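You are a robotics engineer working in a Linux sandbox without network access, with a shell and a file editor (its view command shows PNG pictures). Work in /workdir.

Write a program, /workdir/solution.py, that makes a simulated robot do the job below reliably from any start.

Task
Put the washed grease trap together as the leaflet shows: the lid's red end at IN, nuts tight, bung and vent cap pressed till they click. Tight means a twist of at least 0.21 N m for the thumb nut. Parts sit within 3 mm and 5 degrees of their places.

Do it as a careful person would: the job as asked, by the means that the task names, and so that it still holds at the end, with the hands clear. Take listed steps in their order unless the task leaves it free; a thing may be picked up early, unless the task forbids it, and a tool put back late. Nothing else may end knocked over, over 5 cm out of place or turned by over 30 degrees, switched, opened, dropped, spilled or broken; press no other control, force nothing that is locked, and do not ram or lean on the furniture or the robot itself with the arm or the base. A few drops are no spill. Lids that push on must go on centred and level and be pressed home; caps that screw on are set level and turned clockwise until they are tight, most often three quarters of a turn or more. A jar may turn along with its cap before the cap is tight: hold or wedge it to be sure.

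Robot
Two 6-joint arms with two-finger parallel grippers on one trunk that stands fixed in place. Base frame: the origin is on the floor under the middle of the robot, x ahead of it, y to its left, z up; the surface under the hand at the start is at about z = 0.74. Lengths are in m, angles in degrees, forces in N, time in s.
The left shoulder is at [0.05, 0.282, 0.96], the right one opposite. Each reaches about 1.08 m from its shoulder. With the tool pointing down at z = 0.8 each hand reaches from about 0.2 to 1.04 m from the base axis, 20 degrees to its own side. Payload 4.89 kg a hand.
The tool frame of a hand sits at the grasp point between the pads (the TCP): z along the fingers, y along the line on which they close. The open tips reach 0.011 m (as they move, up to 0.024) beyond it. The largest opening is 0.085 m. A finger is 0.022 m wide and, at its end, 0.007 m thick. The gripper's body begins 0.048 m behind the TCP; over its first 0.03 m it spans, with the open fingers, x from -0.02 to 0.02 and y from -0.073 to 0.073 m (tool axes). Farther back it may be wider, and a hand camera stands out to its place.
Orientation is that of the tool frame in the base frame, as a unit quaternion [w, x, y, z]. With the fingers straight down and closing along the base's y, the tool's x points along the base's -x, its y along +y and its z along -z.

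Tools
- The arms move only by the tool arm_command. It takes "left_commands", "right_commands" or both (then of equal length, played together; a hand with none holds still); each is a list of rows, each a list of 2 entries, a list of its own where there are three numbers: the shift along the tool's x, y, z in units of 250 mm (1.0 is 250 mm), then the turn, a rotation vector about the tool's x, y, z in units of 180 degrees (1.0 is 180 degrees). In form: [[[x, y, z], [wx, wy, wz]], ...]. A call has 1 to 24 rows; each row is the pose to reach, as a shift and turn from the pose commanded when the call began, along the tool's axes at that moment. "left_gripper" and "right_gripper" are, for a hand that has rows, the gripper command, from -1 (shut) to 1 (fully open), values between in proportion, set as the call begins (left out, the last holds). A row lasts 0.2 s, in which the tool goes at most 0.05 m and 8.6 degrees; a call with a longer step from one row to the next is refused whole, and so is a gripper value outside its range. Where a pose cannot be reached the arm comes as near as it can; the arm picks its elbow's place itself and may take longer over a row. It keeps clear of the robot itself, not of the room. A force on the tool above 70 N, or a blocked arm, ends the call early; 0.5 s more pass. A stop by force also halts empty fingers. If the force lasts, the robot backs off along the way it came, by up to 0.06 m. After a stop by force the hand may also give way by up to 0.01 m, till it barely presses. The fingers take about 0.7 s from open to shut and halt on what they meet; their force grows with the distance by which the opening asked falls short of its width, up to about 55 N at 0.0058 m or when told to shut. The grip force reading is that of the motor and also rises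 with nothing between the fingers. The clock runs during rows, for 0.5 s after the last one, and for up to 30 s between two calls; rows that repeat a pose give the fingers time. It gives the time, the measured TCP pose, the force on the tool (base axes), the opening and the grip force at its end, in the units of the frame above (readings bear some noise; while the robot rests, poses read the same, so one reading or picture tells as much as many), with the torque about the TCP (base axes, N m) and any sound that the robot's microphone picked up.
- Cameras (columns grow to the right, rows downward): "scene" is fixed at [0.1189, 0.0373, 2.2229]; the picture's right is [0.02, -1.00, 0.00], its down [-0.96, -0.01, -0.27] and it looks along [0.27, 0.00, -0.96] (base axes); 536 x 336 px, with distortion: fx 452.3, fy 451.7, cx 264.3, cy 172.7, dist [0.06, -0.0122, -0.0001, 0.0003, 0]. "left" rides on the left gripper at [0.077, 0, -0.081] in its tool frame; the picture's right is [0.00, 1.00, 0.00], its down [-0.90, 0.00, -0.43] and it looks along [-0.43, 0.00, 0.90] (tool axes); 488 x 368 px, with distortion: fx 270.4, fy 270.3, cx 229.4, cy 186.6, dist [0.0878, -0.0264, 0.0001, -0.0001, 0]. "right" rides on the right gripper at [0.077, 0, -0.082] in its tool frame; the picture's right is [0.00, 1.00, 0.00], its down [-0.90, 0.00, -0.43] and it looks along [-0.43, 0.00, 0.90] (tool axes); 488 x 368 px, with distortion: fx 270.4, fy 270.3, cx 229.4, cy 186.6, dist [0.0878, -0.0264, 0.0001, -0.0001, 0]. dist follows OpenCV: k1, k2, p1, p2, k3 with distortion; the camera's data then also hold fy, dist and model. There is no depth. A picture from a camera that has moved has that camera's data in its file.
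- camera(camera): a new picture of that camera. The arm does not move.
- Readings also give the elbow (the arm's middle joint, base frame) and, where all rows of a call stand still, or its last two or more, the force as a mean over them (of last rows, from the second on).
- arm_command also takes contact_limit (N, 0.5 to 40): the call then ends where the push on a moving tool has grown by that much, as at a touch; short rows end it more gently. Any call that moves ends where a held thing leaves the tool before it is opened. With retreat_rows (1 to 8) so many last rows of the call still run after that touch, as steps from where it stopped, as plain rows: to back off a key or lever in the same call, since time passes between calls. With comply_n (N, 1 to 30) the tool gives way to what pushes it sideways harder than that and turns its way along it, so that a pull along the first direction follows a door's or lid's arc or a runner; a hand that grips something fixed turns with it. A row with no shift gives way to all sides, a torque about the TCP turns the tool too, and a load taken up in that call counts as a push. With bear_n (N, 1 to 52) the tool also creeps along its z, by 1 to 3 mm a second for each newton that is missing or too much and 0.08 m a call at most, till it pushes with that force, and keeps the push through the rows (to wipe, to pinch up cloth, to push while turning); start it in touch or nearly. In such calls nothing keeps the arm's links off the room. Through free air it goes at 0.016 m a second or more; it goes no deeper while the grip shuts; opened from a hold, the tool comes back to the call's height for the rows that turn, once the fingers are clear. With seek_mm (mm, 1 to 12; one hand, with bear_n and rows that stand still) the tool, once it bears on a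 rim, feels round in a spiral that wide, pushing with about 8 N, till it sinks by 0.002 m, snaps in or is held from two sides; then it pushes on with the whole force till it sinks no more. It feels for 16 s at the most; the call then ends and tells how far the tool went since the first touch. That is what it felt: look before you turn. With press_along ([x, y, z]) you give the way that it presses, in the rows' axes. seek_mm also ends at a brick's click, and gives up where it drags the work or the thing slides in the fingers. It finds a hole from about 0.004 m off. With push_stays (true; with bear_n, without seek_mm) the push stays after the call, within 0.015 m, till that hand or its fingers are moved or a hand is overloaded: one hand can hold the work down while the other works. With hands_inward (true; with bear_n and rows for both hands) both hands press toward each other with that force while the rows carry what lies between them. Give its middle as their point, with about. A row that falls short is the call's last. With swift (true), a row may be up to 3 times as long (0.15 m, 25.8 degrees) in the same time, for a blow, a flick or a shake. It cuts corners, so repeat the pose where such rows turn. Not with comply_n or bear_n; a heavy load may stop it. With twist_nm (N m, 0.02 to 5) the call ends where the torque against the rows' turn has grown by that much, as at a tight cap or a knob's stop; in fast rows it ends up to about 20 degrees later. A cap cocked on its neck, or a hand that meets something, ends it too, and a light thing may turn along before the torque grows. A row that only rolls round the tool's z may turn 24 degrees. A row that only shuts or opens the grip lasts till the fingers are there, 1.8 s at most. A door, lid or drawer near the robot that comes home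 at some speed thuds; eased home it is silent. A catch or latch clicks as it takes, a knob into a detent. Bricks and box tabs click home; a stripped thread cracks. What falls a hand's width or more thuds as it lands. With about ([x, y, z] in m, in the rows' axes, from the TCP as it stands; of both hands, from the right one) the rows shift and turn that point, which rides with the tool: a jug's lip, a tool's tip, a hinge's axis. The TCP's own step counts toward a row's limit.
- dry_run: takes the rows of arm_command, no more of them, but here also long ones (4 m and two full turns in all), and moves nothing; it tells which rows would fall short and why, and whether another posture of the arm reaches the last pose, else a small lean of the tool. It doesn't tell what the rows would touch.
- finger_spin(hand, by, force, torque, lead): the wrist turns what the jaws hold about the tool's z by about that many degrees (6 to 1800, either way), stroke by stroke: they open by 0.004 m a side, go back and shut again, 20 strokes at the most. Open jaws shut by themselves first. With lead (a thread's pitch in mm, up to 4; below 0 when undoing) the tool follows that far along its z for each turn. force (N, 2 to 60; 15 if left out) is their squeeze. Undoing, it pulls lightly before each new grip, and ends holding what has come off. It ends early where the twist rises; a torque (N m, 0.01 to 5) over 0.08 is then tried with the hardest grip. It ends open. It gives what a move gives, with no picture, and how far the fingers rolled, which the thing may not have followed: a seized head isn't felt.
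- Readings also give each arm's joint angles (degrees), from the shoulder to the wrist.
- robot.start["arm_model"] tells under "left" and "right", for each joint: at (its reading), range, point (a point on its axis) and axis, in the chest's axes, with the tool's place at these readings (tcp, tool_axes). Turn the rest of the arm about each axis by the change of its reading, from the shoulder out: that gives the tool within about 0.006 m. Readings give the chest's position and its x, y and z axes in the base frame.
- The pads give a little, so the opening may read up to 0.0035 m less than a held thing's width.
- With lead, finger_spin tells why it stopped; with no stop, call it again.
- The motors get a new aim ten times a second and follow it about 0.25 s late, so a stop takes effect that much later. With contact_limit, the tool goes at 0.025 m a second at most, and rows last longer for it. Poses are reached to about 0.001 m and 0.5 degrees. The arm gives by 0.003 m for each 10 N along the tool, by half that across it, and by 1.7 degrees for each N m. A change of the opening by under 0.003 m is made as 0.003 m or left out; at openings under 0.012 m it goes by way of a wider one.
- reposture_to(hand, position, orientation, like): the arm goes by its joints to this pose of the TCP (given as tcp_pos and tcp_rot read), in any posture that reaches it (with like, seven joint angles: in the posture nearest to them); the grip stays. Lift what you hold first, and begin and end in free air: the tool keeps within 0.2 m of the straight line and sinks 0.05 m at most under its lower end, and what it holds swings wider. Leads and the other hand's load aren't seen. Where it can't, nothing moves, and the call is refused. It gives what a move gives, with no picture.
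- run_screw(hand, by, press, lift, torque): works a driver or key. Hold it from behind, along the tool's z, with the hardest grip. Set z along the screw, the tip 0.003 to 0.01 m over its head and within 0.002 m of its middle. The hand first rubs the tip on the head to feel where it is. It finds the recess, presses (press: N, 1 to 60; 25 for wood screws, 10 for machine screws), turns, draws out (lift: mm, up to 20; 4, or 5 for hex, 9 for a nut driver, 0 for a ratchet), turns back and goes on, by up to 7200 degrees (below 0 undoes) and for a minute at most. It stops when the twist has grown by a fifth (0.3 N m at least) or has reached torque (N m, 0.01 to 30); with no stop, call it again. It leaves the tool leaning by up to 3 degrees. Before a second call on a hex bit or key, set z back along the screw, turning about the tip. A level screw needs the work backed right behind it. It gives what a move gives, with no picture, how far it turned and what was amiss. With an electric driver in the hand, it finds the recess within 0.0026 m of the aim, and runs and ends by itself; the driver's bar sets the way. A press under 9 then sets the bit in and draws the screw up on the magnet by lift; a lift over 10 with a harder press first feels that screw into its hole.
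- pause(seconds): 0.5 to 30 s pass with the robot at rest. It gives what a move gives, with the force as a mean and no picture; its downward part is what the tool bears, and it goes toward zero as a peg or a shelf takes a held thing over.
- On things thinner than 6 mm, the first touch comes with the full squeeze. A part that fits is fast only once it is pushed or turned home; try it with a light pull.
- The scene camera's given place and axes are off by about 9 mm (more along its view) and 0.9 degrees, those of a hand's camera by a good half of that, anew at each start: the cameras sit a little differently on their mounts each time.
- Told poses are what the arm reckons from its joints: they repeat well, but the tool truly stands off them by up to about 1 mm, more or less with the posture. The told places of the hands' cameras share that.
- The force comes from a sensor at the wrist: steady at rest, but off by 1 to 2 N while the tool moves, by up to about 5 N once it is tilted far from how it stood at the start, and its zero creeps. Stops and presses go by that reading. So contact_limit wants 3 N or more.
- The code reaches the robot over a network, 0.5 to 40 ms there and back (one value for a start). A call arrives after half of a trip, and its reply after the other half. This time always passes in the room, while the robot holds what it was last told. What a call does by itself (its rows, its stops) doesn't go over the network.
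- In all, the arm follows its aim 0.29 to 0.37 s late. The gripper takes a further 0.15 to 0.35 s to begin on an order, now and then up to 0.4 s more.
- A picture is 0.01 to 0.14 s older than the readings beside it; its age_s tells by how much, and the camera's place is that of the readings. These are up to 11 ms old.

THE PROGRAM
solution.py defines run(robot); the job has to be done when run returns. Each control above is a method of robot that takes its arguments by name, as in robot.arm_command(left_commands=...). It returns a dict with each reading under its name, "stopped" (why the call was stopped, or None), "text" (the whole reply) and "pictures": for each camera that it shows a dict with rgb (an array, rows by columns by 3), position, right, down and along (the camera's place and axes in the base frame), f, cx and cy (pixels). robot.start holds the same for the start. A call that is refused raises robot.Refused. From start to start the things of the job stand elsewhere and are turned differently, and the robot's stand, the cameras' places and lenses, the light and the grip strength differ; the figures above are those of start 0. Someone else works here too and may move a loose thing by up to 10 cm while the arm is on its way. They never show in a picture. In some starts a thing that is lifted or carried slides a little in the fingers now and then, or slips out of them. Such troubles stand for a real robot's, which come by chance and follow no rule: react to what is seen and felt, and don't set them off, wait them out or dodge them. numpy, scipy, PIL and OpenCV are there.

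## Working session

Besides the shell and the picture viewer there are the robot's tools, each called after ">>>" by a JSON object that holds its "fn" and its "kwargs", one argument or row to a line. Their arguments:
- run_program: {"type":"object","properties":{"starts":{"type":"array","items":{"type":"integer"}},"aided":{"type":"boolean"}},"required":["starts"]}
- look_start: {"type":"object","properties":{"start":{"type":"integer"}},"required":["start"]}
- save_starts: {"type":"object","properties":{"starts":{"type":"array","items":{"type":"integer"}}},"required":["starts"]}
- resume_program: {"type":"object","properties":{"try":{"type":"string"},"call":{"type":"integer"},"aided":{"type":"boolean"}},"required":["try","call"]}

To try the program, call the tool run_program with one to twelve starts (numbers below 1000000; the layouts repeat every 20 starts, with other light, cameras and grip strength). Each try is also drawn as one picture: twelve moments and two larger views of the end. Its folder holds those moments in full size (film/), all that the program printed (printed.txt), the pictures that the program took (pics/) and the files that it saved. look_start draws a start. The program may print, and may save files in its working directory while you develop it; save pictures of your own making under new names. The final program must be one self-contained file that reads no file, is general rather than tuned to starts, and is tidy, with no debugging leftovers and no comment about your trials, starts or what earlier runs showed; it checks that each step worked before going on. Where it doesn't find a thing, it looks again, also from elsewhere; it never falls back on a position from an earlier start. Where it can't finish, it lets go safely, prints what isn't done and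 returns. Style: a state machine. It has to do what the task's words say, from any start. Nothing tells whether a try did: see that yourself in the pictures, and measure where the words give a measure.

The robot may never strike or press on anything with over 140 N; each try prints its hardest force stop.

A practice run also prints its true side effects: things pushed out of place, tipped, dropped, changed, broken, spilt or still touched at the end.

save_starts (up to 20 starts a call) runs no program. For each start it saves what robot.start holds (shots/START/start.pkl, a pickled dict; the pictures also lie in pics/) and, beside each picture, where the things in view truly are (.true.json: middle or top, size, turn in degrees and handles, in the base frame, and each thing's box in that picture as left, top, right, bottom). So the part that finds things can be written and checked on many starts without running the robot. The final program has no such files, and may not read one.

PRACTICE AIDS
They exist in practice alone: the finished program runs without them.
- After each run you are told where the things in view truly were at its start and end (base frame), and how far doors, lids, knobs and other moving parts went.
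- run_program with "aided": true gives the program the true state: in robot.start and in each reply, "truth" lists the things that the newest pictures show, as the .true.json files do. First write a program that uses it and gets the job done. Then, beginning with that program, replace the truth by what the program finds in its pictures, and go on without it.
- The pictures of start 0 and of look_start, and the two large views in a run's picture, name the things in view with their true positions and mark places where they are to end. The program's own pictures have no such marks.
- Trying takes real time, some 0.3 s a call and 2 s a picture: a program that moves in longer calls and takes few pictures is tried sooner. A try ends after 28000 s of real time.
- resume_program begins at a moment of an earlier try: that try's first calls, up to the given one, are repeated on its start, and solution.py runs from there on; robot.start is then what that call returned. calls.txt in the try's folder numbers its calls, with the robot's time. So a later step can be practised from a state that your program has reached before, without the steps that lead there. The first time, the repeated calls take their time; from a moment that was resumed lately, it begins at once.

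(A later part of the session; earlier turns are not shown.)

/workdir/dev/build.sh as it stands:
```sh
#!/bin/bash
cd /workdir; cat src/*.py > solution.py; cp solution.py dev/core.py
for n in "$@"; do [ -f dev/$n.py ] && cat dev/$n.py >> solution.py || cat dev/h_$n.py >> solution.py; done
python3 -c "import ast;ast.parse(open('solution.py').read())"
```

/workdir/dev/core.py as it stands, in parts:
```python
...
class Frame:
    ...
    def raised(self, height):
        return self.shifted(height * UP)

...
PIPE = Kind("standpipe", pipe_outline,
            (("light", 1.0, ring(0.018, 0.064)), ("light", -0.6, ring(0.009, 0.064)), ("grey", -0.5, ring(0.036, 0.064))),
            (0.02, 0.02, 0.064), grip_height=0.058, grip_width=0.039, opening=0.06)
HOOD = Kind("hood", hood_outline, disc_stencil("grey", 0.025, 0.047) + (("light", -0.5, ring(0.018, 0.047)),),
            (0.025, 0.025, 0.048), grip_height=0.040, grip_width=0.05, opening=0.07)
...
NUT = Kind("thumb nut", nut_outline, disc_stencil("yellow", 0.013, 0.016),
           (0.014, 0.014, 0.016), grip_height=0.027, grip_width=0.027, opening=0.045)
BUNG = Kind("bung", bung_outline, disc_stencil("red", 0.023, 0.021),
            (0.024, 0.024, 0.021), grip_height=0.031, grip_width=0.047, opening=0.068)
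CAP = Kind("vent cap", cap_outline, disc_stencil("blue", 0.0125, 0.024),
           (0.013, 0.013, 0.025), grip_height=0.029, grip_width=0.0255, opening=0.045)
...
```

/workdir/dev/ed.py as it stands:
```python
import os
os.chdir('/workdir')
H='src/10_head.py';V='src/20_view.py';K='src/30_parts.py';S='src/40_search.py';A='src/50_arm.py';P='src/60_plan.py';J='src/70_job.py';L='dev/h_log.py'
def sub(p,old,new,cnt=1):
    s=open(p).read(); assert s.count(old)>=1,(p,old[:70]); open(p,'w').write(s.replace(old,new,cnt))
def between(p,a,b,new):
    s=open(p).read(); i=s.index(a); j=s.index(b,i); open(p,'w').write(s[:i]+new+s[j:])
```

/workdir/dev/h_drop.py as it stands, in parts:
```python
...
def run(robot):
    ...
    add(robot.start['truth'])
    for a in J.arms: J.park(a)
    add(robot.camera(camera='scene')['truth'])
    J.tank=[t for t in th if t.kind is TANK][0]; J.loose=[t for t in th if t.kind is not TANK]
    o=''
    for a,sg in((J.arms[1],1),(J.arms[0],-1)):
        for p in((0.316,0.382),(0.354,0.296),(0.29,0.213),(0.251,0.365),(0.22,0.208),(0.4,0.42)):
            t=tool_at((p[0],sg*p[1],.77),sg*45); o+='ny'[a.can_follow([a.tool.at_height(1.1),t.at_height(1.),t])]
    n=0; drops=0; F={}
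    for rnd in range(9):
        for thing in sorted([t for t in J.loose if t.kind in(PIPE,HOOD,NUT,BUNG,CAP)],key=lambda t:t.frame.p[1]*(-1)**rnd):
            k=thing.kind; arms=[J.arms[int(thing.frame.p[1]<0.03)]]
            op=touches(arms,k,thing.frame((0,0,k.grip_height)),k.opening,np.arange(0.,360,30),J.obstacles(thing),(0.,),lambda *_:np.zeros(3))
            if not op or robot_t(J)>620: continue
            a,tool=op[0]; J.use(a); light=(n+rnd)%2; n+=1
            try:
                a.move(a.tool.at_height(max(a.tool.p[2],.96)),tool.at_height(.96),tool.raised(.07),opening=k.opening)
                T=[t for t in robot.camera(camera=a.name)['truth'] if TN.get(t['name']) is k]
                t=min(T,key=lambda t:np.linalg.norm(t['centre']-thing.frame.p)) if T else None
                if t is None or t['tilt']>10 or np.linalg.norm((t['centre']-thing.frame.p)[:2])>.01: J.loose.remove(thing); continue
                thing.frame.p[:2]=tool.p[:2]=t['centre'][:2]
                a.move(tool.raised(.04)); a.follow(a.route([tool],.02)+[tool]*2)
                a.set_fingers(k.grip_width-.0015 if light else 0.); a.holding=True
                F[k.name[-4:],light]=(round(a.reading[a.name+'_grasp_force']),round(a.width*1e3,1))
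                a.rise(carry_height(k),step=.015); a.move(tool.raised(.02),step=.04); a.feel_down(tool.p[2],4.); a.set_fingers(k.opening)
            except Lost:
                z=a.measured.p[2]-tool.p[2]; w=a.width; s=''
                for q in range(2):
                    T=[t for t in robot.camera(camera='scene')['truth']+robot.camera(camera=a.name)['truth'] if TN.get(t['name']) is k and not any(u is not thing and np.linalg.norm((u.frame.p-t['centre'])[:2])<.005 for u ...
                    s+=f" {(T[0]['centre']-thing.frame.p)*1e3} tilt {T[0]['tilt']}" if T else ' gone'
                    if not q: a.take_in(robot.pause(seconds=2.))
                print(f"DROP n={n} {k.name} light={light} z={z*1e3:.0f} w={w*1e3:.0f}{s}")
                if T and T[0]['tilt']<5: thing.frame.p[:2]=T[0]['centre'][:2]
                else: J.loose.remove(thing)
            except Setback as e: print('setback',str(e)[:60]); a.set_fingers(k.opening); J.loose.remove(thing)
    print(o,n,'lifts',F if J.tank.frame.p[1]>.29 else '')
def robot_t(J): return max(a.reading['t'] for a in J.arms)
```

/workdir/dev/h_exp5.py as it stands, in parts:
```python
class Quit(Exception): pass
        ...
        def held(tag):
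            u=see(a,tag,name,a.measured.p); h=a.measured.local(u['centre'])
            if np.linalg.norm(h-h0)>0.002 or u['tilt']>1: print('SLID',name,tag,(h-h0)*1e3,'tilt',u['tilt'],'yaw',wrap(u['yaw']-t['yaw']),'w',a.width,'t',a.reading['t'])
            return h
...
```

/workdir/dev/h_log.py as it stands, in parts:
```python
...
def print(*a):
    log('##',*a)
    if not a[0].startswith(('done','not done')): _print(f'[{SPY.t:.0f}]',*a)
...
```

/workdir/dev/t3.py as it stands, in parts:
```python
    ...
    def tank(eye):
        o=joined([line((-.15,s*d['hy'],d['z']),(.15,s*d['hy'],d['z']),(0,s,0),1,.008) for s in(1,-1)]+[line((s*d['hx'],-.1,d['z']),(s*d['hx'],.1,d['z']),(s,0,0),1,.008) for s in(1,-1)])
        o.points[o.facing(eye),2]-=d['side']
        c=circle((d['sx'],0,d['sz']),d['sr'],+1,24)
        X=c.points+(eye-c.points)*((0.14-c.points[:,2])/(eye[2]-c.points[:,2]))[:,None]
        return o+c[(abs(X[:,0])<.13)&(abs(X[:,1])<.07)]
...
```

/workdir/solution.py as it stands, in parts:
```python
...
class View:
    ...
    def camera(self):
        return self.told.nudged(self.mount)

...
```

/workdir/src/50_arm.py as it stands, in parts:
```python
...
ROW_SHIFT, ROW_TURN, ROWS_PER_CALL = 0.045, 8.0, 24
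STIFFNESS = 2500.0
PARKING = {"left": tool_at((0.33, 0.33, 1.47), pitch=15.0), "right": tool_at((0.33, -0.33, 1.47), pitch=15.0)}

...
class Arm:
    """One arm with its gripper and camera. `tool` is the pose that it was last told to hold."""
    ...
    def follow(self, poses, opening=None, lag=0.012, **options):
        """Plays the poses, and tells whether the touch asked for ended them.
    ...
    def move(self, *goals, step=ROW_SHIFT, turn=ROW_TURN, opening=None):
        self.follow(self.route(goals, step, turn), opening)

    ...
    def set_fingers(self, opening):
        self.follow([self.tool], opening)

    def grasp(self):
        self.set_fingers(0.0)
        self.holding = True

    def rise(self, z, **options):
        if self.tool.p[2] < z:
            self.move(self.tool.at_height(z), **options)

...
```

>>> {"fn": "run_program", "kwargs": {
  "starts": [20,120,140,335,341,343,346,347,350,353],
  "aided": true
}}

```text
start 20: the program ran to its end; ended at 216 s after 141 calls; force stops 0; side effects: none; picture: runs/016_start20/film.png
truly, at the start (base frame, m): grease trap tank middle [0.61, 0.131, 0.819], turned -80.0 degrees; baffle plate middle [0.695, -0.255, 0.811], turned -80.0 degrees; weir plate middle [0.688, -0.214, 0.811], turned -80.0 degrees; baffle plate middle [0.702, -0.294, 0.811], turned -80.0 degrees; scrap basket middle [0.656, -0.122, 0.787], turned -83.0 degrees; standpipe middle [0.515, -0.189, 0.772], turned 74.0 degrees; pipe hood middle [0.41, -0.14, 0.764], turned -2.0 degrees; grease trap lid middle [0.559, 0.474, 0.764], turned 165.0 degrees; thumb nut middle [0.446, 0.275, 0.748], turned -107.0 degrees; thumb nut middle [0.441, 0.214, 0.748], turned 73.0 degrees; thumb nut middle [0.371,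 0.23, 0.748], turned 106.0 degrees; thumb nut middle [0.409, 0.096, 0.748], turned 72.0 degrees; inspection bung middle [0.424, -0.009, 0.75], turned 79.0 degrees; vent cap middle [0.407, -0.076, 0.752], turned -14.0 degrees; baffle holder middle [0.695, -0.253, 0.758], turned -80.0 degrees; filter cup middle [0.635, -0.42, 0.755], turned -90.0 degrees
truly, at the end (base frame, m): 
DROP n=7 thumb nut light=1 z=126 w=25 [ 84. -24.   8.] tilt 0 gone
DROP n=13 standpipe light=0 z=94 w=28 gone gone
yyynnnyyynnn 16 lifts

start 120: the program ran to its end; ended at 631 s after 386 calls; force stops 0; side effects: none; picture: runs/016_start120/film.png
truly, at the start (base frame, m): grease trap tank middle [0.61, 0.13, 0.819], turned -80.0 degrees; baffle plate middle [0.695, -0.255, 0.811], turned -81.0 degrees; weir plate middle [0.688, -0.214, 0.811], turned -81.0 degrees; baffle plate middle [0.702, -0.295, 0.811], turned -81.0 degrees; scrap basket middle [0.656, -0.122, 0.787], turned -83.0 degrees; standpipe middle [0.515, -0.189, 0.772], turned 74.0 degrees; pipe hood middle [0.41, -0.141, 0.764], turned -2.0 degrees; grease trap lid middle [0.559, 0.474, 0.764], turned 165.0 degrees; thumb nut middle [0.447, 0.275, 0.748], turned -107.0 degrees; thumb nut middle [0.441, 0.213, 0.748], turned 73.0 degrees; thumb nut middle [0.371, 0.229, 0.748], turned 106.0 degrees; thumb nut middle [0.409, 0.096, 0.748], turned 72.0 degrees; inspection bung middle [0.424, -0.009, 0.75], turned 79.0 degrees; vent cap middle [0.407, -0.076, 0.752], turned -14.0 degrees; baffle holder middle [0.695, -0.253, 0.758], turned -81.0 degrees; bearing ring middle [0.525, -0.38, 0.744], turned -90.0 degrees
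truly, at the end (base frame, m): grease trap tank middle [0.61, 0.13, 0.819], turned -80.0 degrees; baffle plate middle [0.695, -0.255, 0.811], turned -81.0 degrees; weir plate middle [0.688, -0.214, 0.811], turned -81.0 degrees; baffle plate middle [0.702, -0.295, 0.811], turned -81.0 degrees; scrap basket middle [0.656, -0.122, 0.787], turned -83.0 degrees; standpipe middle [0.513, -0.192, 0.772], turned 75.0 degrees; pipe hood middle [0.451, -0.229, 0.764], turned -4.0 degrees; grease trap lid middle [0.559, 0.474, 0.764], turned 165.0 degrees; thumb nut middle [0.447, 0.275, 0.748], turned -107.0 degrees; thumb nut middle [0.441, 0.213, 0.748], turned 73.0 degrees; thumb nut middle [0.37, 0.237, 0.748], turned 105.0 degrees; thumb nut middle [0.415, 0.107, 0.748], turned 75.0 degrees; inspection bung middle [0.423, -0.011, 0.75], turned 80.0 degrees; vent cap middle [0.408, -0.077, 0.752], turned -14.0 degrees; knurled nut middle [0.445, -0.38, 0.749], turned 90.0 degrees; bearing ring middle [0.525, -0.38, 0.744], turned -90.0 degrees
DROP n=6 thumb nut light=1 z=53 w=26 [0. 0. 8.] tilt 0 [0. 0. 8.] tilt 0
yyynnnyyynnn 40 lifts

start 140: the program ran to its end; ended at 630 s after 386 calls; force stops 0; side effects: none; picture: runs/016_start140/film.png
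truly, at the start (base frame, m): grease trap tank middle [0.61, 0.13, 0.819], turned -80.0 degrees; baffle plate middle [0.695, -0.255, 0.811], turned -81.0 degrees; weir plate middle [0.688, -0.214, 0.811], turned -81.0 degrees; baffle plate middle [0.702, -0.295, 0.811], turned -81.0 degrees; scrap basket middle [0.656, -0.122, 0.787], turned -83.0 degrees; standpipe middle [0.515, -0.189, 0.772], turned 74.0 degrees; pipe hood middle [0.41, -0.141, 0.764], turned -2.0 degrees; grease trap lid middle [0.559, 0.474, 0.764], turned 165.0 degrees; thumb nut middle [0.447, 0.275, 0.748], turned -107.0 degrees; thumb nut middle [0.441, 0.213, 0.748], turned 73.0 degrees; thumb nut middle [0.371, 0.229, 0.748], turned 106.0 degrees; thumb nut middle [0.409, 0.096, 0.748], turned 72.0 degrees; inspection bung middle [0.424, -0.009, 0.75], turned 79.0 degrees; vent cap middle [0.407, -0.076, 0.752], turned -14.0 degrees; bearing ring middle [0.525, -0.38, 0.744], turned -90.0 degrees; knurled nut middle [0.445, -0.38, 0.749], turned 90.0 degrees
truly, at the end (base frame, m): grease trap tank middle [0.61, 0.13, 0.819], turned -80.0 degrees; baffle plate middle [0.695, -0.255, 0.811], turned -81.0 degrees; weir plate middle [0.688, -0.214, 0.811], turned -81.0 degrees; baffle plate middle [0.702, -0.295, 0.811], turned -81.0 degrees; scrap basket middle [0.656, -0.122, 0.787], turned -83.0 degrees; standpipe middle [0.516, -0.188, 0.772], turned 75.0 degrees; pipe hood middle [0.413, -0.143, 0.764], turned -7.0 degrees; grease trap lid middle [0.559, 0.474, 0.764], turned 165.0 degrees; thumb nut middle [0.447, 0.275, 0.748], turned -107.0 degrees; thumb nut middle [0.441, 0.213, 0.748], turned 73.0 degrees; thumb nut middle [0.37, 0.228, 0.751], turned 110.0 degrees;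 thumb nut middle [0.462, 0.113, 0.748], turned -168.0 degrees; inspection bung middle [0.424, -0.01, 0.75], turned 86.0 degrees; vent cap middle [0.409, -0.078, 0.752], turned -15.0 degrees; bearing ring middle [0.525, -0.38, 0.744], turned -90.0 degrees; baffle holder middle [0.695, -0.253, 0.758], turned -81.0 degrees
DROP n=5 thumb nut light=0 z=67 w=0 [53. 17.  8.] tilt 180 [53. 17.  8.] tilt 180
DROP n=36 thumb nut light=1 z=57 w=25 [ 0. -6. 11.] tilt 40 [ 0. -6. 11.] tilt 40
yyynnnyyynnn 39 lifts

start 335: the program ran to its end; ended at 632 s after 361 calls; force stops 0; side effects: trap nut2 on the floor; picture: runs/016_start335/film.png
truly, at the start (base frame, m): grease trap tank middle [0.632, 0.298, 0.819], turned 55.0 degrees; baffle plate middle [0.685, -0.148, 0.811], turned -82.0 degrees; weir plate middle [0.68, -0.107, 0.811], turned -82.0 degrees; baffle plate middle [0.691, -0.188, 0.811], turned -82.0 degrees; scrap basket middle [0.581, 0.011, 0.787], turned 110.0 degrees; standpipe middle [0.403, -0.065, 0.772], turned -134.0 degrees; pipe hood middle [0.526, -0.157, 0.764], turned -7.0 degrees; grease trap lid middle [0.573, 0.621, 0.764], turned -2.0 degrees; thumb nut middle [0.406, 0.418, 0.748], turned -119.0 degrees; thumb nut middle [0.406, 0.331, 0.748], turned -45.0 degrees; thumb nut middle [0.395, 0.266, 0.748], turned 3.0 degrees; thumb nut middle [0.386, 0.207, 0.748], turned 57.0 degrees; inspection bung middle [0.405, 0.137, 0.75], turned 87.0 degrees; vent cap middle [0.379, 0.078, 0.752], turned -30.0 degrees; baffle holder middle [0.685, -0.146, 0.758], turned -82.0 degrees; bearing ring middle [0.525, -0.28, 0.744], turned -90.0 degrees
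truly, at the end (base frame, m): grease trap tank middle [0.632, 0.298, 0.819], turned 55.0 degrees; baffle plate middle [0.685, -0.148, 0.811], turned -82.0 degrees; weir plate middle [0.68, -0.107, 0.811], turned -82.0 degrees; baffle plate middle [0.691, -0.188, 0.811], turned -82.0 degrees; scrap basket middle [0.581, 0.011, 0.787], turned 110.0 degrees; standpipe middle [0.401, -0.062, 0.772], turned -135.0 degrees; pipe hood middle [0.525, -0.153, 0.764], turned -9.0 degrees; grease trap lid middle [0.573, 0.621, 0.764], turned -2.0 degrees; thumb nut middle [0.404, 0.417, 0.748], turned -114.0 degrees; thumb nut middle [0.405, 0.332, 0.748], turned -45.0 degrees; thumb nut middle [0.383, 0.207, 0.748], turned 45.0 degrees; inspection bung middle [0.401, 0.136, 0.75], turned 86.0 degrees; vent cap middle [0.375, 0.078, 0.752], turned -31.0 degrees
DROP n=11 thumb nut light=1 z=60 w=25 [-116.  207. -628.] tilt 22 [-281.  -76. -726.] tilt 90
yyynnnyyynnn 37 lifts {('hood', 0): (48, 49.1), ('pipe', 1): (6, 38.3), (' cap', 0): (49, 25.2), ('bung', 1): (18, 47.2), (' nut', 0): (49, 27.5), (' nut', 1): (18, 27.2)}

start 341: the program ran to its end; ended at 620 s after 359 calls; force stops 0; side effects: none; picture: runs/016_start341/film.png
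truly, at the start (base frame, m): grease trap tank middle [0.57, 0.189, 0.819], turned -83.0 degrees; baffle plate middle [0.596, -0.213, 0.811], turned -96.0 degrees; weir plate middle [0.6, -0.172, 0.811], turned -96.0 degrees; baffle plate middle [0.592, -0.253, 0.811], turned -96.0 degrees; scrap basket middle [0.617, -0.062, 0.787], turned -103.0 degrees; standpipe middle [0.37, -0.221, 0.772], turned 21.0 degrees; pipe hood middle [0.46, -0.081, 0.764], turned -140.0 degrees; grease trap lid middle [0.485, 0.529, 0.764], turned -5.0 degrees; thumb nut middle [0.383, 0.366, 0.748], turned -16.0 degrees; thumb nut middle [0.395, 0.313, 0.748], turned 1.0 degrees; thumb nut middle [0.414, 0.202, 0.748], turned 89.0 degrees; thumb nut middle [0.322, 0.2, 0.748], turned -57.0 degrees; inspection bung middle [0.39, 0.062, 0.75], turned 80.0 degrees; vent cap middle [0.388, -0.109, 0.752], turned 30.0 degrees; baffle holder middle [0.596, -0.211, 0.758], turned -96.0 degrees; grease trap leaflet middle [0.867, 0.137, 0.873], turned -95.0 degrees
truly, at the end (base frame, m): grease trap tank middle [0.57, 0.189, 0.819], turned -83.0 degrees; baffle plate middle [0.596, -0.213, 0.811], turned -96.0 degrees; weir plate middle [0.6, -0.172, 0.811], turned -96.0 degrees; baffle plate middle [0.592, -0.253, 0.811], turned -96.0 degrees; scrap basket middle [0.617, -0.062, 0.787], turned -103.0 degrees; standpipe middle [0.371, -0.221, 0.772], turned 15.0 degrees; pipe hood middle [0.412, -0.284, 0.764], turned 112.0 degrees; grease trap lid middle [0.485, 0.529, 0.764], turned -5.0 degrees; thumb nut middle [0.317, 0.474, 0.75], turned 54.0 degrees; thumb nut middle [0.395, 0.313, 0.748], turned 1.0 degrees; thumb nut middle [0.414, 0.202, 0.748], turned 89.0 degrees;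 thumb nut middle [0.316, 0.193, 0.748], turned -45.0 degrees; inspection bung middle [0.386, 0.055, 0.75], turned 77.0 degrees; vent cap middle [0.389, -0.11, 0.752], turned 29.0 degrees; baffle holder middle [0.596, -0.211, 0.758], turned -96.0 degrees; bearing ring middle [0.475, -0.33, 0.744], turned -90.0 degrees
DROP n=3 hood light=0 z=210 w=38 [ -40. -169.   36.] tilt 167 [ -48. -203.   24.] tilt 180
DROP n=6 thumb nut light=1 z=102 w=23 [-66. 108.  10.] tilt 171 [-66. 108.  10.] tilt 171
yyynnnyyynnn 36 lifts

start 343: the program ran to its end; ended at 631 s after 368 calls; force stops 0; side effects: none; picture: runs/016_start343/film.png
truly, at the start (base frame, m): grease trap tank middle [0.544, 0.196, 0.819], turned -89.0 degrees; baffle plate middle [0.6, -0.21, 0.811], turned -117.0 degrees; weir plate middle [0.619, -0.172, 0.811], turned -117.0 degrees; baffle plate middle [0.582, -0.246, 0.811], turned -117.0 degrees; scrap basket middle [0.573, -0.048, 0.787], turned -88.0 degrees; standpipe middle [0.371, -0.011, 0.772], turned -77.0 degrees; pipe hood middle [0.441, -0.116, 0.764], turned -47.0 degrees; grease trap lid middle [0.512, 0.517, 0.764], turned -5.0 degrees; thumb nut middle [0.359, 0.328, 0.748], turned 101.0 degrees; thumb nut middle [0.393, 0.271, 0.748], turned 173.0 degrees; thumb nut middle [0.339, 0.241, 0.748], turned 101.0 degrees; thumb nut middle [0.387, 0.15, 0.748], turned 103.0 degrees; inspection bung middle [0.357, 0.065, 0.75], turned -4.0 degrees; vent cap middle [0.317, -0.108, 0.752], turned 80.0 degrees; baffle holder middle [0.601, -0.208, 0.758], turned -117.0 degrees; bearing ring middle [0.475, -0.33, 0.744], turned -90.0 degrees
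truly, at the end (base frame, m): grease trap tank middle [0.544, 0.196, 0.819], turned -89.0 degrees; baffle plate middle [0.6, -0.21, 0.811], turned -117.0 degrees; weir plate middle [0.619, -0.172, 0.811], turned -117.0 degrees; baffle plate middle [0.582, -0.246, 0.811], turned -117.0 degrees; scrap basket middle [0.573, -0.048, 0.787], turned -88.0 degrees; standpipe middle [0.374, -0.018, 0.772], turned -75.0 degrees; pipe hood middle [0.464, -0.21, 0.764], turned 94.0 degrees; grease trap lid middle [0.512, 0.517, 0.764], turned -5.0 degrees; thumb nut middle [0.41, 0.366, 0.748], turned 107.0 degrees; thumb nut middle [0.393, 0.271, 0.748], turned 173.0 degrees; thumb nut middle [0.338, 0.241, 0.748], turned 105.0 degrees; thumb nut middle [0.387, 0.15, 0.748], turned 103.0 degrees; inspection bung middle [0.359, 0.068, 0.75], turned 2.0 degrees; vent cap middle [0.321, -0.116, 0.752], turned 87.0 degrees; knurled nut middle [0.395, -0.33, 0.749], turned 90.0 degrees; bearing ring middle [0.475, -0.33, 0.744], turned -90.0 degrees
DROP n=13 hood light=0 z=127 w=12 [ 23. -94.  24.] tilt 180 [ 23. -94.  24.] tilt 180
yyynnnyyynnn 38 lifts

start 346: the program ran to its end; ended at 623 s after 369 calls; force stops 0; side effects: none; picture: runs/016_start346/film.png
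truly, at the start (base frame, m): grease trap tank middle [0.537, 0.138, 0.819], turned -87.0 degrees; baffle plate middle [0.594, -0.247, 0.811], turned -60.0 degrees; weir plate middle [0.573, -0.211, 0.811], turned -60.0 degrees; baffle plate middle [0.614, -0.282, 0.811], turned -60.0 degrees; scrap basket middle [0.531, -0.097, 0.787], turned -96.0 degrees; standpipe middle [0.395, -0.167, 0.772], turned 89.0 degrees; pipe hood middle [0.425, -0.253, 0.764], turned 105.0 degrees; grease trap lid middle [0.546, 0.475, 0.764], turned -163.0 degrees; thumb nut middle [0.379, 0.291, 0.748], turned 37.0 degrees; thumb nut middle [0.355, 0.231, 0.748], turned -84.0 degrees; thumb nut middle [0.362, 0.155, 0.748], turned -55.0 degrees; thumb nut middle [0.354, 0.089, 0.748], turned -16.0 degrees; inspection bung middle [0.36, 0.013, 0.75], turned 130.0 degrees; vent cap middle [0.381, -0.085, 0.752], turned -144.0 degrees; baffle holder middle [0.593, -0.246, 0.758], turned -60.0 degrees; filter cup middle [0.585, -0.42, 0.755], turned -90.0 degrees
truly, at the end (base frame, m): grease trap tank middle [0.537, 0.138, 0.819], turned -87.0 degrees; baffle plate middle [0.594, -0.247, 0.811], turned -60.0 degrees; weir plate middle [0.573, -0.211, 0.811], turned -60.0 degrees; baffle plate middle [0.614, -0.282, 0.811], turned -60.0 degrees; scrap basket middle [0.531, -0.097, 0.787], turned -96.0 degrees; standpipe middle [0.393, -0.166, 0.772], turned 75.0 degrees; pipe hood middle [0.421, -0.254, 0.764], turned 105.0 degrees; grease trap lid middle [0.546, 0.475, 0.764], turned -163.0 degrees; thumb nut middle [0.379, 0.29, 0.748], turned 45.0 degrees; thumb nut middle [0.356, 0.232, 0.748], turned -83.0 degrees; thumb nut middle [0.361, 0.156, 0.748], turned -53.0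 degrees; thumb nut middle [0.355, 0.09, 0.748], turned -15.0 degrees; inspection bung middle [0.359, 0.014, 0.75], turned 131.0 degrees; vent cap middle [0.378, -0.087, 0.752], turned -144.0 degrees
DROP n=2 standpipe light=1 z=85 w=36 [-1.  0. 32.] tilt 0 [-1.  0. 32.] tilt 0
yyynnnyyynnn 38 lifts

start 347: the program ran to its end; ended at 627 s after 363 calls; force stops 0; side effects: none; picture: runs/016_start347/film.png
truly, at the start (base frame, m): grease trap tank middle [0.596, 0.164, 0.819], turned 5.0 degrees; baffle plate middle [0.589, -0.213, 0.811], turned -80.0 degrees; weir plate middle [0.582, -0.172, 0.811], turned -80.0 degrees; baffle plate middle [0.596, -0.252, 0.811], turned -80.0 degrees; scrap basket middle [0.664, -0.049, 0.787], turned -100.0 degrees; standpipe middle [0.45, -0.009, 0.772], turned -47.0 degrees; pipe hood middle [0.376, -0.202, 0.764], turned -171.0 degrees; grease trap lid middle [0.517, 0.509, 0.764], turned -172.0 degrees; thumb nut middle [0.464, 0.334, 0.748], turned 109.0 degrees; thumb nut middle [0.374, 0.276, 0.748], turned -27.0 degrees; thumb nut middle [0.342, 0.211, 0.748], turned -78.0 degrees; thumb nut middle [0.323, 0.15, 0.748], turned 141.0 degrees; inspection bung middle [0.349, 0.057, 0.75], turned 94.0 degrees; vent cap middle [0.329, -0.094, 0.752], turned -41.0 degrees; baffle holder middle [0.589, -0.211, 0.758], turned -80.0 degrees; bearing ring middle [0.475, -0.33, 0.744], turned -90.0 degrees
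truly, at the end (base frame, m): grease trap tank middle [0.596, 0.164, 0.819], turned 5.0 degrees; baffle plate middle [0.589, -0.213, 0.811], turned -80.0 degrees; weir plate middle [0.582, -0.172, 0.811], turned -80.0 degrees; baffle plate middle [0.596, -0.252, 0.811], turned -80.0 degrees; scrap basket middle [0.664, -0.049, 0.787], turned -100.0 degrees; standpipe middle [0.45, -0.009, 0.772], turned -45.0 degrees; pipe hood middle [0.377, -0.203, 0.764], turned -170.0 degrees; grease trap lid middle [0.517, 0.509, 0.764], turned -172.0 degrees; thumb nut middle [0.467, 0.336, 0.748], turned 108.0 degrees; thumb nut middle [0.375, 0.278, 0.748], turned -26.0 degrees; thumb nut middle [0.342, 0.211, 0.748], turned -76.0 degrees; thumb nut middle [0.397, 0.158, 0.748], turned 142.0 degrees; inspection bung middle [0.35, 0.057, 0.75], turned 94.0 degrees; vent cap middle [0.326, -0.095, 0.752], turned -46.0 degrees
DROP n=2 vent cap light=1 z=106 w=24 [-1. -1. 12.] tilt 0 [-1. -1. 12.] tilt 0
yyynnnyyynnn 38 lifts

start 350: the program ran to its end; ended at 627 s after 378 calls; force stops 0; side effects: none; picture: runs/016_start350/film.png
truly, at the start (base frame, m): grease trap tank middle [0.677, 0.131, 0.819], turned -88.0 degrees; baffle plate middle [0.79, -0.248, 0.811], turned -97.0 degrees; weir plate middle [0.794, -0.207, 0.811], turned -97.0 degrees; baffle plate middle [0.785, -0.288, 0.811], turned -97.0 degrees; scrap basket middle [0.611, -0.133, 0.787], turned -64.0 degrees; standpipe middle [0.54, -0.289, 0.772], turned 38.0 degrees; pipe hood middle [0.459, -0.111, 0.764], turned 108.0 degrees; grease trap lid middle [0.674, 0.451, 0.764], turned -5.0 degrees; thumb nut middle [0.429, 0.332, 0.748], turned -21.0 degrees; thumb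 nut middle [0.531, 0.256, 0.748], turned 34.0 degrees; thumb nut middle [0.471, 0.276, 0.748], turned 60.0 degrees; thumb nut middle [0.444, 0.2, 0.748], turned -59.0 degrees; inspection bung middle [0.514, 0.179, 0.75], turned -168.0 degrees; vent cap middle [0.47, -0.011, 0.752], turned -128.0 degrees; knurled nut middle [0.495, -0.38, 0.749], turned 90.0 degrees; bearing ring middle [0.575, -0.38, 0.744], turned -90.0 degrees
truly, at the end (base frame, m): grease trap tank middle [0.677, 0.131, 0.819], turned -88.0 degrees; baffle plate middle [0.79, -0.248, 0.811], turned -97.0 degrees; weir plate middle [0.794, -0.207, 0.811], turned -97.0 degrees; baffle plate middle [0.785, -0.288, 0.811], turned -97.0 degrees; scrap basket middle [0.611, -0.133, 0.787], turned -64.0 degrees; standpipe middle [0.54, -0.301, 0.772], turned 44.0 degrees; pipe hood middle [0.461, -0.122, 0.764], turned 107.0 degrees; grease trap lid middle [0.674, 0.451, 0.764], turned -5.0 degrees; thumb nut middle [0.426, 0.332, 0.748], turned -20.0 degrees; thumb nut middle [0.531, 0.256, 0.748], turned 34.0 degrees; thumb nut middle [0.47, 0.277, 0.748], turned 60.0 degrees; thumb nut middle [0.445, 0.199, 0.748], turned -59.0 degrees; inspection bung middle [0.514, 0.179, 0.75], turned -168.0 degrees; vent cap middle [0.477, -0.023, 0.752], turned -128.0 degrees; knurled nut middle [0.495, -0.38, 0.749], turned 90.0 degrees; bearing ring middle [0.575, -0.38, 0.744], turned -90.0 degrees
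yyynnnyyynnn 39 lifts

start 353: the program ran to its end; ended at 628 s after 373 calls; force stops 0; side effects: none; picture: runs/016_start353/film.png
truly, at the start (base frame, m): grease trap tank middle [0.611, 0.234, 0.819], turned -90.0 degrees; baffle plate middle [0.605, -0.153, 0.811], turned -121.0 degrees; weir plate middle [0.627, -0.117, 0.811], turned -121.0 degrees; baffle plate middle [0.584, -0.187, 0.811], turned -121.0 degrees; scrap basket middle [0.596, 0.011, 0.787], turned -90.0 degrees; standpipe middle [0.485, -0.066, 0.772], turned 173.0 degrees; pipe hood middle [0.405, -0.119, 0.764], turned 58.0 degrees; grease trap lid middle [0.549, 0.55, 0.764], turned 11.0 degrees; thumb nut middle [0.472, 0.378, 0.748], turned 78.0 degrees; thumb nut middle [0.417, 0.332, 0.748], turned 70.0 degrees; thumb nut middle [0.398, 0.278, 0.748], turned -40.0 degrees; thumb nut middle [0.404, 0.221, 0.748], turned 30.0 degrees; inspection bung middle [0.46, 0.054, 0.75], turned -80.0 degrees; vent cap middle [0.386, 0.131, 0.752], turned -50.0 degrees; baffle holder middle [0.606, -0.151, 0.758], turned -121.0 degrees; bearing ring middle [0.525, -0.28, 0.744], turned -90.0 degrees
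truly, at the end (base frame, m): grease trap tank middle [0.611, 0.234, 0.819], turned -90.0 degrees; baffle plate middle [0.605, -0.153, 0.811], turned -121.0 degrees; weir plate middle [0.627, -0.117, 0.811], turned -121.0 degrees; baffle plate middle [0.584, -0.187, 0.811], turned -121.0 degrees; scrap basket middle [0.596, 0.011, 0.787], turned -90.0 degrees; standpipe middle [0.483, -0.064, 0.772], turned 170.0 degrees; pipe hood middle [0.399, -0.111, 0.764], turned 57.0 degrees; grease trap lid middle [0.549, 0.55, 0.764], turned 11.0 degrees; thumb nut middle [0.472, 0.378, 0.748], turned 78.0 degrees; thumb nut middle [0.415, 0.332, 0.748], turned 72.0 degrees; thumb nut middle [0.395, 0.277, 0.748], turned -41.0 degrees; thumb nut middle [0.383, 0.214, 0.751], turned 57.0 degrees; inspection bung middle [0.473, 0.12, 0.75], turned -72.0 degrees; vent cap middle [0.405, 0.19, 0.753], turned -142.0 degrees; baffle holder middle [0.606, -0.151, 0.758], turned -121.0 degrees; knurled nut middle [0.445, -0.28, 0.749], turned 90.0 degrees
DROP n=4 vent cap light=1 z=12 w=26 [-1.  1. 16.] tilt 0 [-1.  0. 16.] tilt 0
yyynnnyyynnn 40 lifts
```

```bash
cd /workdir
for s in 20 140 335 341 343; do echo $s $(grep -n pause runs/016_start$s/calls.txt | cut -d: -f1); done; n=$(grep -n pause runs/016_start335/calls.txt | head -1| cut -d: -f1); sed -n "$((n-9)),$((n))p" runs/016_start335/calls.txt
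```

```text
20 80 131
140 62 355
335 117
341 42 73
343 136
108 178.6 s arm_command
109 178.7 s camera
110 179.6 s arm_command
111 181.3 s arm_command
112 182.7 s arm_command
113 186.4 s arm_command
114 187.9 s arm_command
115 188.0 s camera
116 188.0 s camera
117 190.6 s pause
```

```bash
cd /workdir && cat > dev/x_drop.py <<'E'
import numpy as np
def run(robot):
    def cmd(zs,op=None):
        k={H+'_commands':[[[0,0,-z/.25],[0,0,0]] for z in zs]}
        if op is not None: k[H+'_gripper']=2*op/85-1
        return robot.arm_command(**k)
    def g(r): return f"{r[H+'_width']*1e3:.1f}/{r[H+'_grasp_force']:.0f}"
    p=np.array(robot.start[H+'_tcp_pos']); o=[]
    for w in SWEEP:
        r=cmd([0],w); o.append(f"{w}:"+g(r)); r=cmd([0,0]); o[-1]+='>'+g(r); cmd([0],OPEN)
    print(' '.join(o))
    r=cmd([0],ASK); print('grip',g(r))
    for zs in (np.arange(1,16)*.0147,-np.arange(1,6)*.04):
        r=cmd(zs)
        if r['stopped']: break
    print('stop' if r['stopped'] else 'held',round((r[H+'_tcp_pos'][2]-p[2])*1e3),g(r))
    robot.pause(seconds=2.)
    T=[t for t in robot.camera(camera=H)['truth']+robot.camera(camera='scene')['truth'] if NAME in t['name']]
    print([(np.round((t['centre']-p)*1e3)[:2].tolist(),t['tilt']) for t in T[:4]])
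E
mk(){ echo "H,NAME,OPEN,ASK,SWEEP=$1" | cat - dev/x_drop.py > solution.py; }; mk "'left','thumb',45,27.0,(29,28,27.5,27,26.5,26,25,23)"
```

```text
(no output)
```

>>> {"fn": "resume_program", "kwargs": {
  "try": "016_start335",
  "call": 111,
  "aided": true
}}

```text
start 335: the program ran to its end; ended at 223 s after 30 calls; force stops 0; side effects: trap nut2 is still touched; picture: runs/017_start335/film.png
truly, at the start (base frame, m): grease trap tank middle [0.632, 0.298, 0.819], turned 55.0 degrees; baffle plate middle [0.685, -0.148, 0.811], turned -82.0 degrees; weir plate middle [0.68, -0.107, 0.811], turned -82.0 degrees; baffle plate middle [0.691, -0.188, 0.811], turned -82.0 degrees; scrap basket middle [0.581, 0.011, 0.787], turned 110.0 degrees; standpipe middle [0.403, -0.065, 0.772], turned -134.0 degrees; pipe hood middle [0.526, -0.157, 0.764], turned -7.0 degrees; grease trap lid middle [0.573, 0.621, 0.764], turned -2.0 degrees; thumb nut middle [0.406, 0.418, 0.748], turned -119.0 degrees; thumb nut middle [0.406, 0.331, 0.748], turned -45.0 degrees; thumb nut middle [0.395, 0.266, 0.748], turned 3.0 degrees; thumb nut middle [0.386, 0.207, 0.748], turned 57.0 degrees; inspection bung middle [0.405, 0.137, 0.75], turned 87.0 degrees; vent cap middle [0.379, 0.078, 0.752], turned -30.0 degrees; baffle holder middle [0.685, -0.146, 0.758], turned -82.0 degrees; bearing ring middle [0.525, -0.28, 0.744], turned -90.0 degrees
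truly, at the end (base frame, m): grease trap tank middle [0.632, 0.298, 0.819], turned 55.0 degrees; baffle plate middle [0.685, -0.148, 0.811], turned -82.0 degrees; weir plate middle [0.68, -0.107, 0.811], turned -82.0 degrees; baffle plate middle [0.691, -0.188, 0.811], turned -82.0 degrees; scrap basket middle [0.581, 0.011, 0.787], turned 110.0 degrees; standpipe middle [0.402, -0.066, 0.772], turned -135.0 degrees; pipe hood middle [0.526, -0.157, 0.764], turned -7.0 degrees; grease trap lid middle [0.573, 0.621, 0.764], turned -2.0 degrees; thumb nut middle [0.406, 0.417, 0.748], turned -113.0 degrees; thumb nut middle [0.406, 0.332, 0.748], turned -45.0 degrees; thumb nut middle [0.395, 0.266, 0.768], turned 2.0 degrees; thumb nut middle [0.385, 0.208, 0.748], turned 51.0 degrees; inspection bung middle [0.404, 0.138, 0.75], turned 87.0 degrees; vent cap middle [0.379, 0.079, 0.752], turned -30.0 degrees
29:28.8/0>28.8/0 28:28.1/0>28.1/0 27.5:28.1/0>28.1/0 27:28.1/3>28.1/3 26.5:28.1/5>28.1/4 26:28.1/17>28.1/17 25:28.1/18>28.1/18 23:28.1/23>28.1/23
grip 28.1/4
held 21 28.1/4
[([10.0, 151.0], 0), ([10.0, 66.0], 0), ([-1.0, 0.0], 0), ([-11.0, -58.0], 0)]
```

```bash
cd /workdir && mk(){ echo "H,NAME,OPEN,ASK,SWEEP=$1" | cat - dev/x_drop.py > solution.py; }; mk "'left','thumb',45,26.7,()"
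```

```text
(no output)
```

>>> {"fn": "resume_program", "kwargs": {
  "try": "016_start335",
  "call": 111,
  "aided": true
}}

```text
start 335: the program ran to its end; ended at 191 s after 6 calls; force stops 0; side effects: trap nut2 is still touched; picture: runs/018_start335/film.png
truly, at the start (base frame, m): grease trap tank middle [0.632, 0.298, 0.819], turned 55.0 degrees; baffle plate middle [0.685, -0.148, 0.811], turned -82.0 degrees; weir plate middle [0.68, -0.107, 0.811], turned -82.0 degrees; baffle plate middle [0.691, -0.188, 0.811], turned -82.0 degrees; scrap basket middle [0.581, 0.011, 0.787], turned 110.0 degrees; standpipe middle [0.403, -0.065, 0.772], turned -134.0 degrees; pipe hood middle [0.526, -0.157, 0.764], turned -7.0 degrees; grease trap lid middle [0.573, 0.621, 0.764], turned -2.0 degrees; thumb nut middle [0.406, 0.418, 0.748], turned -119.0 degrees; thumb nut middle [0.406, 0.331, 0.748], turned -45.0 degrees; thumb nut middle [0.395, 0.266, 0.748], turned 3.0 degrees; thumb nut middle [0.386, 0.207, 0.748], turned 57.0 degrees; inspection bung middle [0.405, 0.137, 0.75], turned 87.0 degrees; vent cap middle [0.379, 0.078, 0.752], turned -30.0 degrees; baffle holder middle [0.685, -0.146, 0.758], turned -82.0 degrees; bearing ring middle [0.525, -0.28, 0.744], turned -90.0 degrees
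truly, at the end (base frame, m): grease trap tank middle [0.632, 0.298, 0.819], turned 55.0 degrees; baffle plate middle [0.685, -0.148, 0.811], turned -82.0 degrees; weir plate middle [0.68, -0.107, 0.811], turned -82.0 degrees; baffle plate middle [0.691, -0.188, 0.811], turned -82.0 degrees; scrap basket middle [0.581, 0.011, 0.787], turned 110.0 degrees; standpipe middle [0.402, -0.066, 0.772], turned -135.0 degrees; pipe hood middle [0.526, -0.157, 0.764], turned -7.0 degrees; grease trap lid middle [0.573, 0.621, 0.764], turned -2.0 degrees; thumb nut middle [0.406, 0.417, 0.748], turned -113.0 degrees; thumb nut middle [0.406, 0.332, 0.748], turned -45.0 degrees; thumb nut middle [0.395, 0.266, 0.769], turned 3.0 degrees; thumb nut middle [0.385, 0.208, 0.748], turned 51.0 degrees; inspection bung middle [0.404, 0.138, 0.75], turned 87.0 degrees; vent cap middle [0.379, 0.079, 0.752], turned -30.0 degrees

grip 28.1/3
held 21 28.1/3
[([10.0, 151.0], 0), ([10.0, 66.0], 0), ([-1.0, 0.0], 0), ([-11.0, -58.0], 0)]
```

```bash
cd /workdir && mk(){ echo "H,NAME,OPEN,ASK,SWEEP=$1" | cat - dev/x_drop.py > solution.py; }; mk "'left','thumb',45,25.5,()"
```

```text
(no output)
```

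>>> {"fn": "resume_program", "kwargs": {
  "try": "016_start335",
  "call": 111,
  "aided": true
}}

```text
start 335: the program ran to its end; ended at 191 s after 6 calls; force stops 0; side effects: trap nut2 is still touched; picture: runs/019_start335/film.png
truly, at the start (base frame, m): grease trap tank middle [0.632, 0.298, 0.819], turned 55.0 degrees; baffle plate middle [0.685, -0.148, 0.811], turned -82.0 degrees; weir plate middle [0.68, -0.107, 0.811], turned -82.0 degrees; baffle plate middle [0.691, -0.188, 0.811], turned -82.0 degrees; scrap basket middle [0.581, 0.011, 0.787], turned 110.0 degrees; standpipe middle [0.403, -0.065, 0.772], turned -134.0 degrees; pipe hood middle [0.526, -0.157, 0.764], turned -7.0 degrees; grease trap lid middle [0.573, 0.621, 0.764], turned -2.0 degrees; thumb nut middle [0.406, 0.418, 0.748], turned -119.0 degrees; thumb nut middle [0.406, 0.331, 0.748], turned -45.0 degrees; thumb nut middle [0.395, 0.266, 0.748], turned 3.0 degrees; thumb nut middle [0.386, 0.207, 0.748], turned 57.0 degrees; inspection bung middle [0.405, 0.137, 0.75], turned 87.0 degrees; vent cap middle [0.379, 0.078, 0.752], turned -30.0 degrees; baffle holder middle [0.685, -0.146, 0.758], turned -82.0 degrees; bearing ring middle [0.525, -0.28, 0.744], turned -90.0 degrees
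truly, at the end (base frame, m): grease trap tank middle [0.632, 0.298, 0.819], turned 55.0 degrees; baffle plate middle [0.685, -0.148, 0.811], turned -82.0 degrees; weir plate middle [0.68, -0.107, 0.811], turned -82.0 degrees; baffle plate middle [0.691, -0.188, 0.811], turned -82.0 degrees; scrap basket middle [0.581, 0.011, 0.787], turned 110.0 degrees; standpipe middle [0.402, -0.066, 0.772], turned -135.0 degrees; pipe hood middle [0.526, -0.157, 0.764], turned -7.0 degrees; grease trap lid middle [0.573, 0.621, 0.764], turned -2.0 degrees; thumb nut middle [0.406, 0.417, 0.748], turned -113.0 degrees; thumb nut middle [0.406, 0.332, 0.748], turned -45.0 degrees; thumb nut middle [0.395, 0.266, 0.768], turned 3.0 degrees; thumb nut middle [0.385, 0.208, 0.748], turned 51.0 degrees; inspection bung middle [0.404, 0.138, 0.75], turned 87.0 degrees; vent cap middle [0.379, 0.079, 0.752], turned -30.0 degrees

grip 28.1/17
held 21 28.1/17
[([10.0, 151.0], 0), ([10.0, 66.0], 0), ([-1.0, 0.0], 0), ([-11.0, -58.0], 0)]
```

```bash
cd /workdir/dev && cat > /tmp/e5.py <<'E'
from ed import *
sub(A,'''    def rise(self, z''','''    def pinch(self, opening):
        """Holds a light part with a few newtons, by trying openings near this one; tells whether it is held."""
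        for _ in range(7):
            self.set_fingers(opening)
            force = self.reading[f"{self.name}_grasp_force"]
            if GENTLE[0] < force < GENTLE[1]:
                self.holding = True
                return True
            opening += 0.0004 if force > GENTLE[0] else -0.0005
            self.set_fingers(opening + 0.005)
        return False

    def rise(self, z''')
sub(A,'STIFFNESS = 2500.0','STIFFNESS = 2500.0\nGENTLE = (2.5, 9.0)')
D='dev/h_drop.py'
sub(D,'a.set_fingers(k.grip_width-.0015 if light else 0.); a.holding=True','''t0=a.reading['t']
                if not a.pinch(ASK[k]): print('no pinch',k.name,a.width); a.grasp()
                light=round(a.reading[a.name+'_grasp_force']); F.setdefault(k.name[-4:],[]).append((round(ASKED*1e3,1),light))''')
sub(D,"                F[k.name[-4:],light]=(round(a.reading[a.name+'_grasp_force']),round(a.width*1e3,1))\n","")
sub(D,"def run(robot):","""ASK={NUT:.0268,PIPE:.0378,BUNG:.0466,HOOD:.049,CAP:.0245}
_sf=Arm.set_fingers
def sf(s,o):
    global ASKED; ASKED=o; _sf(s,o)
Arm.set_fingers=sf
def run(robot):""")
sub(D,"print(o,n,'lifts',F if J.tank.frame.p[1]>.29 else '')","print(n,'lifts'); open('F.txt','w').write(repr(F))")
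sub(D,"a.move(tool.raised(.02),step=.04)","a.follow([a.tool]*5); a.move(tool.raised(.02),step=.03)")
sub(D,"robot_t(J)>620","robot_t(J)>500")
between(D,"    o=''\n","    n=0; drops","")
E
PYTHONPATH=. python3 /tmp/e5.py; cd ..; dev/build.sh drop
```

```text
(no output)
```

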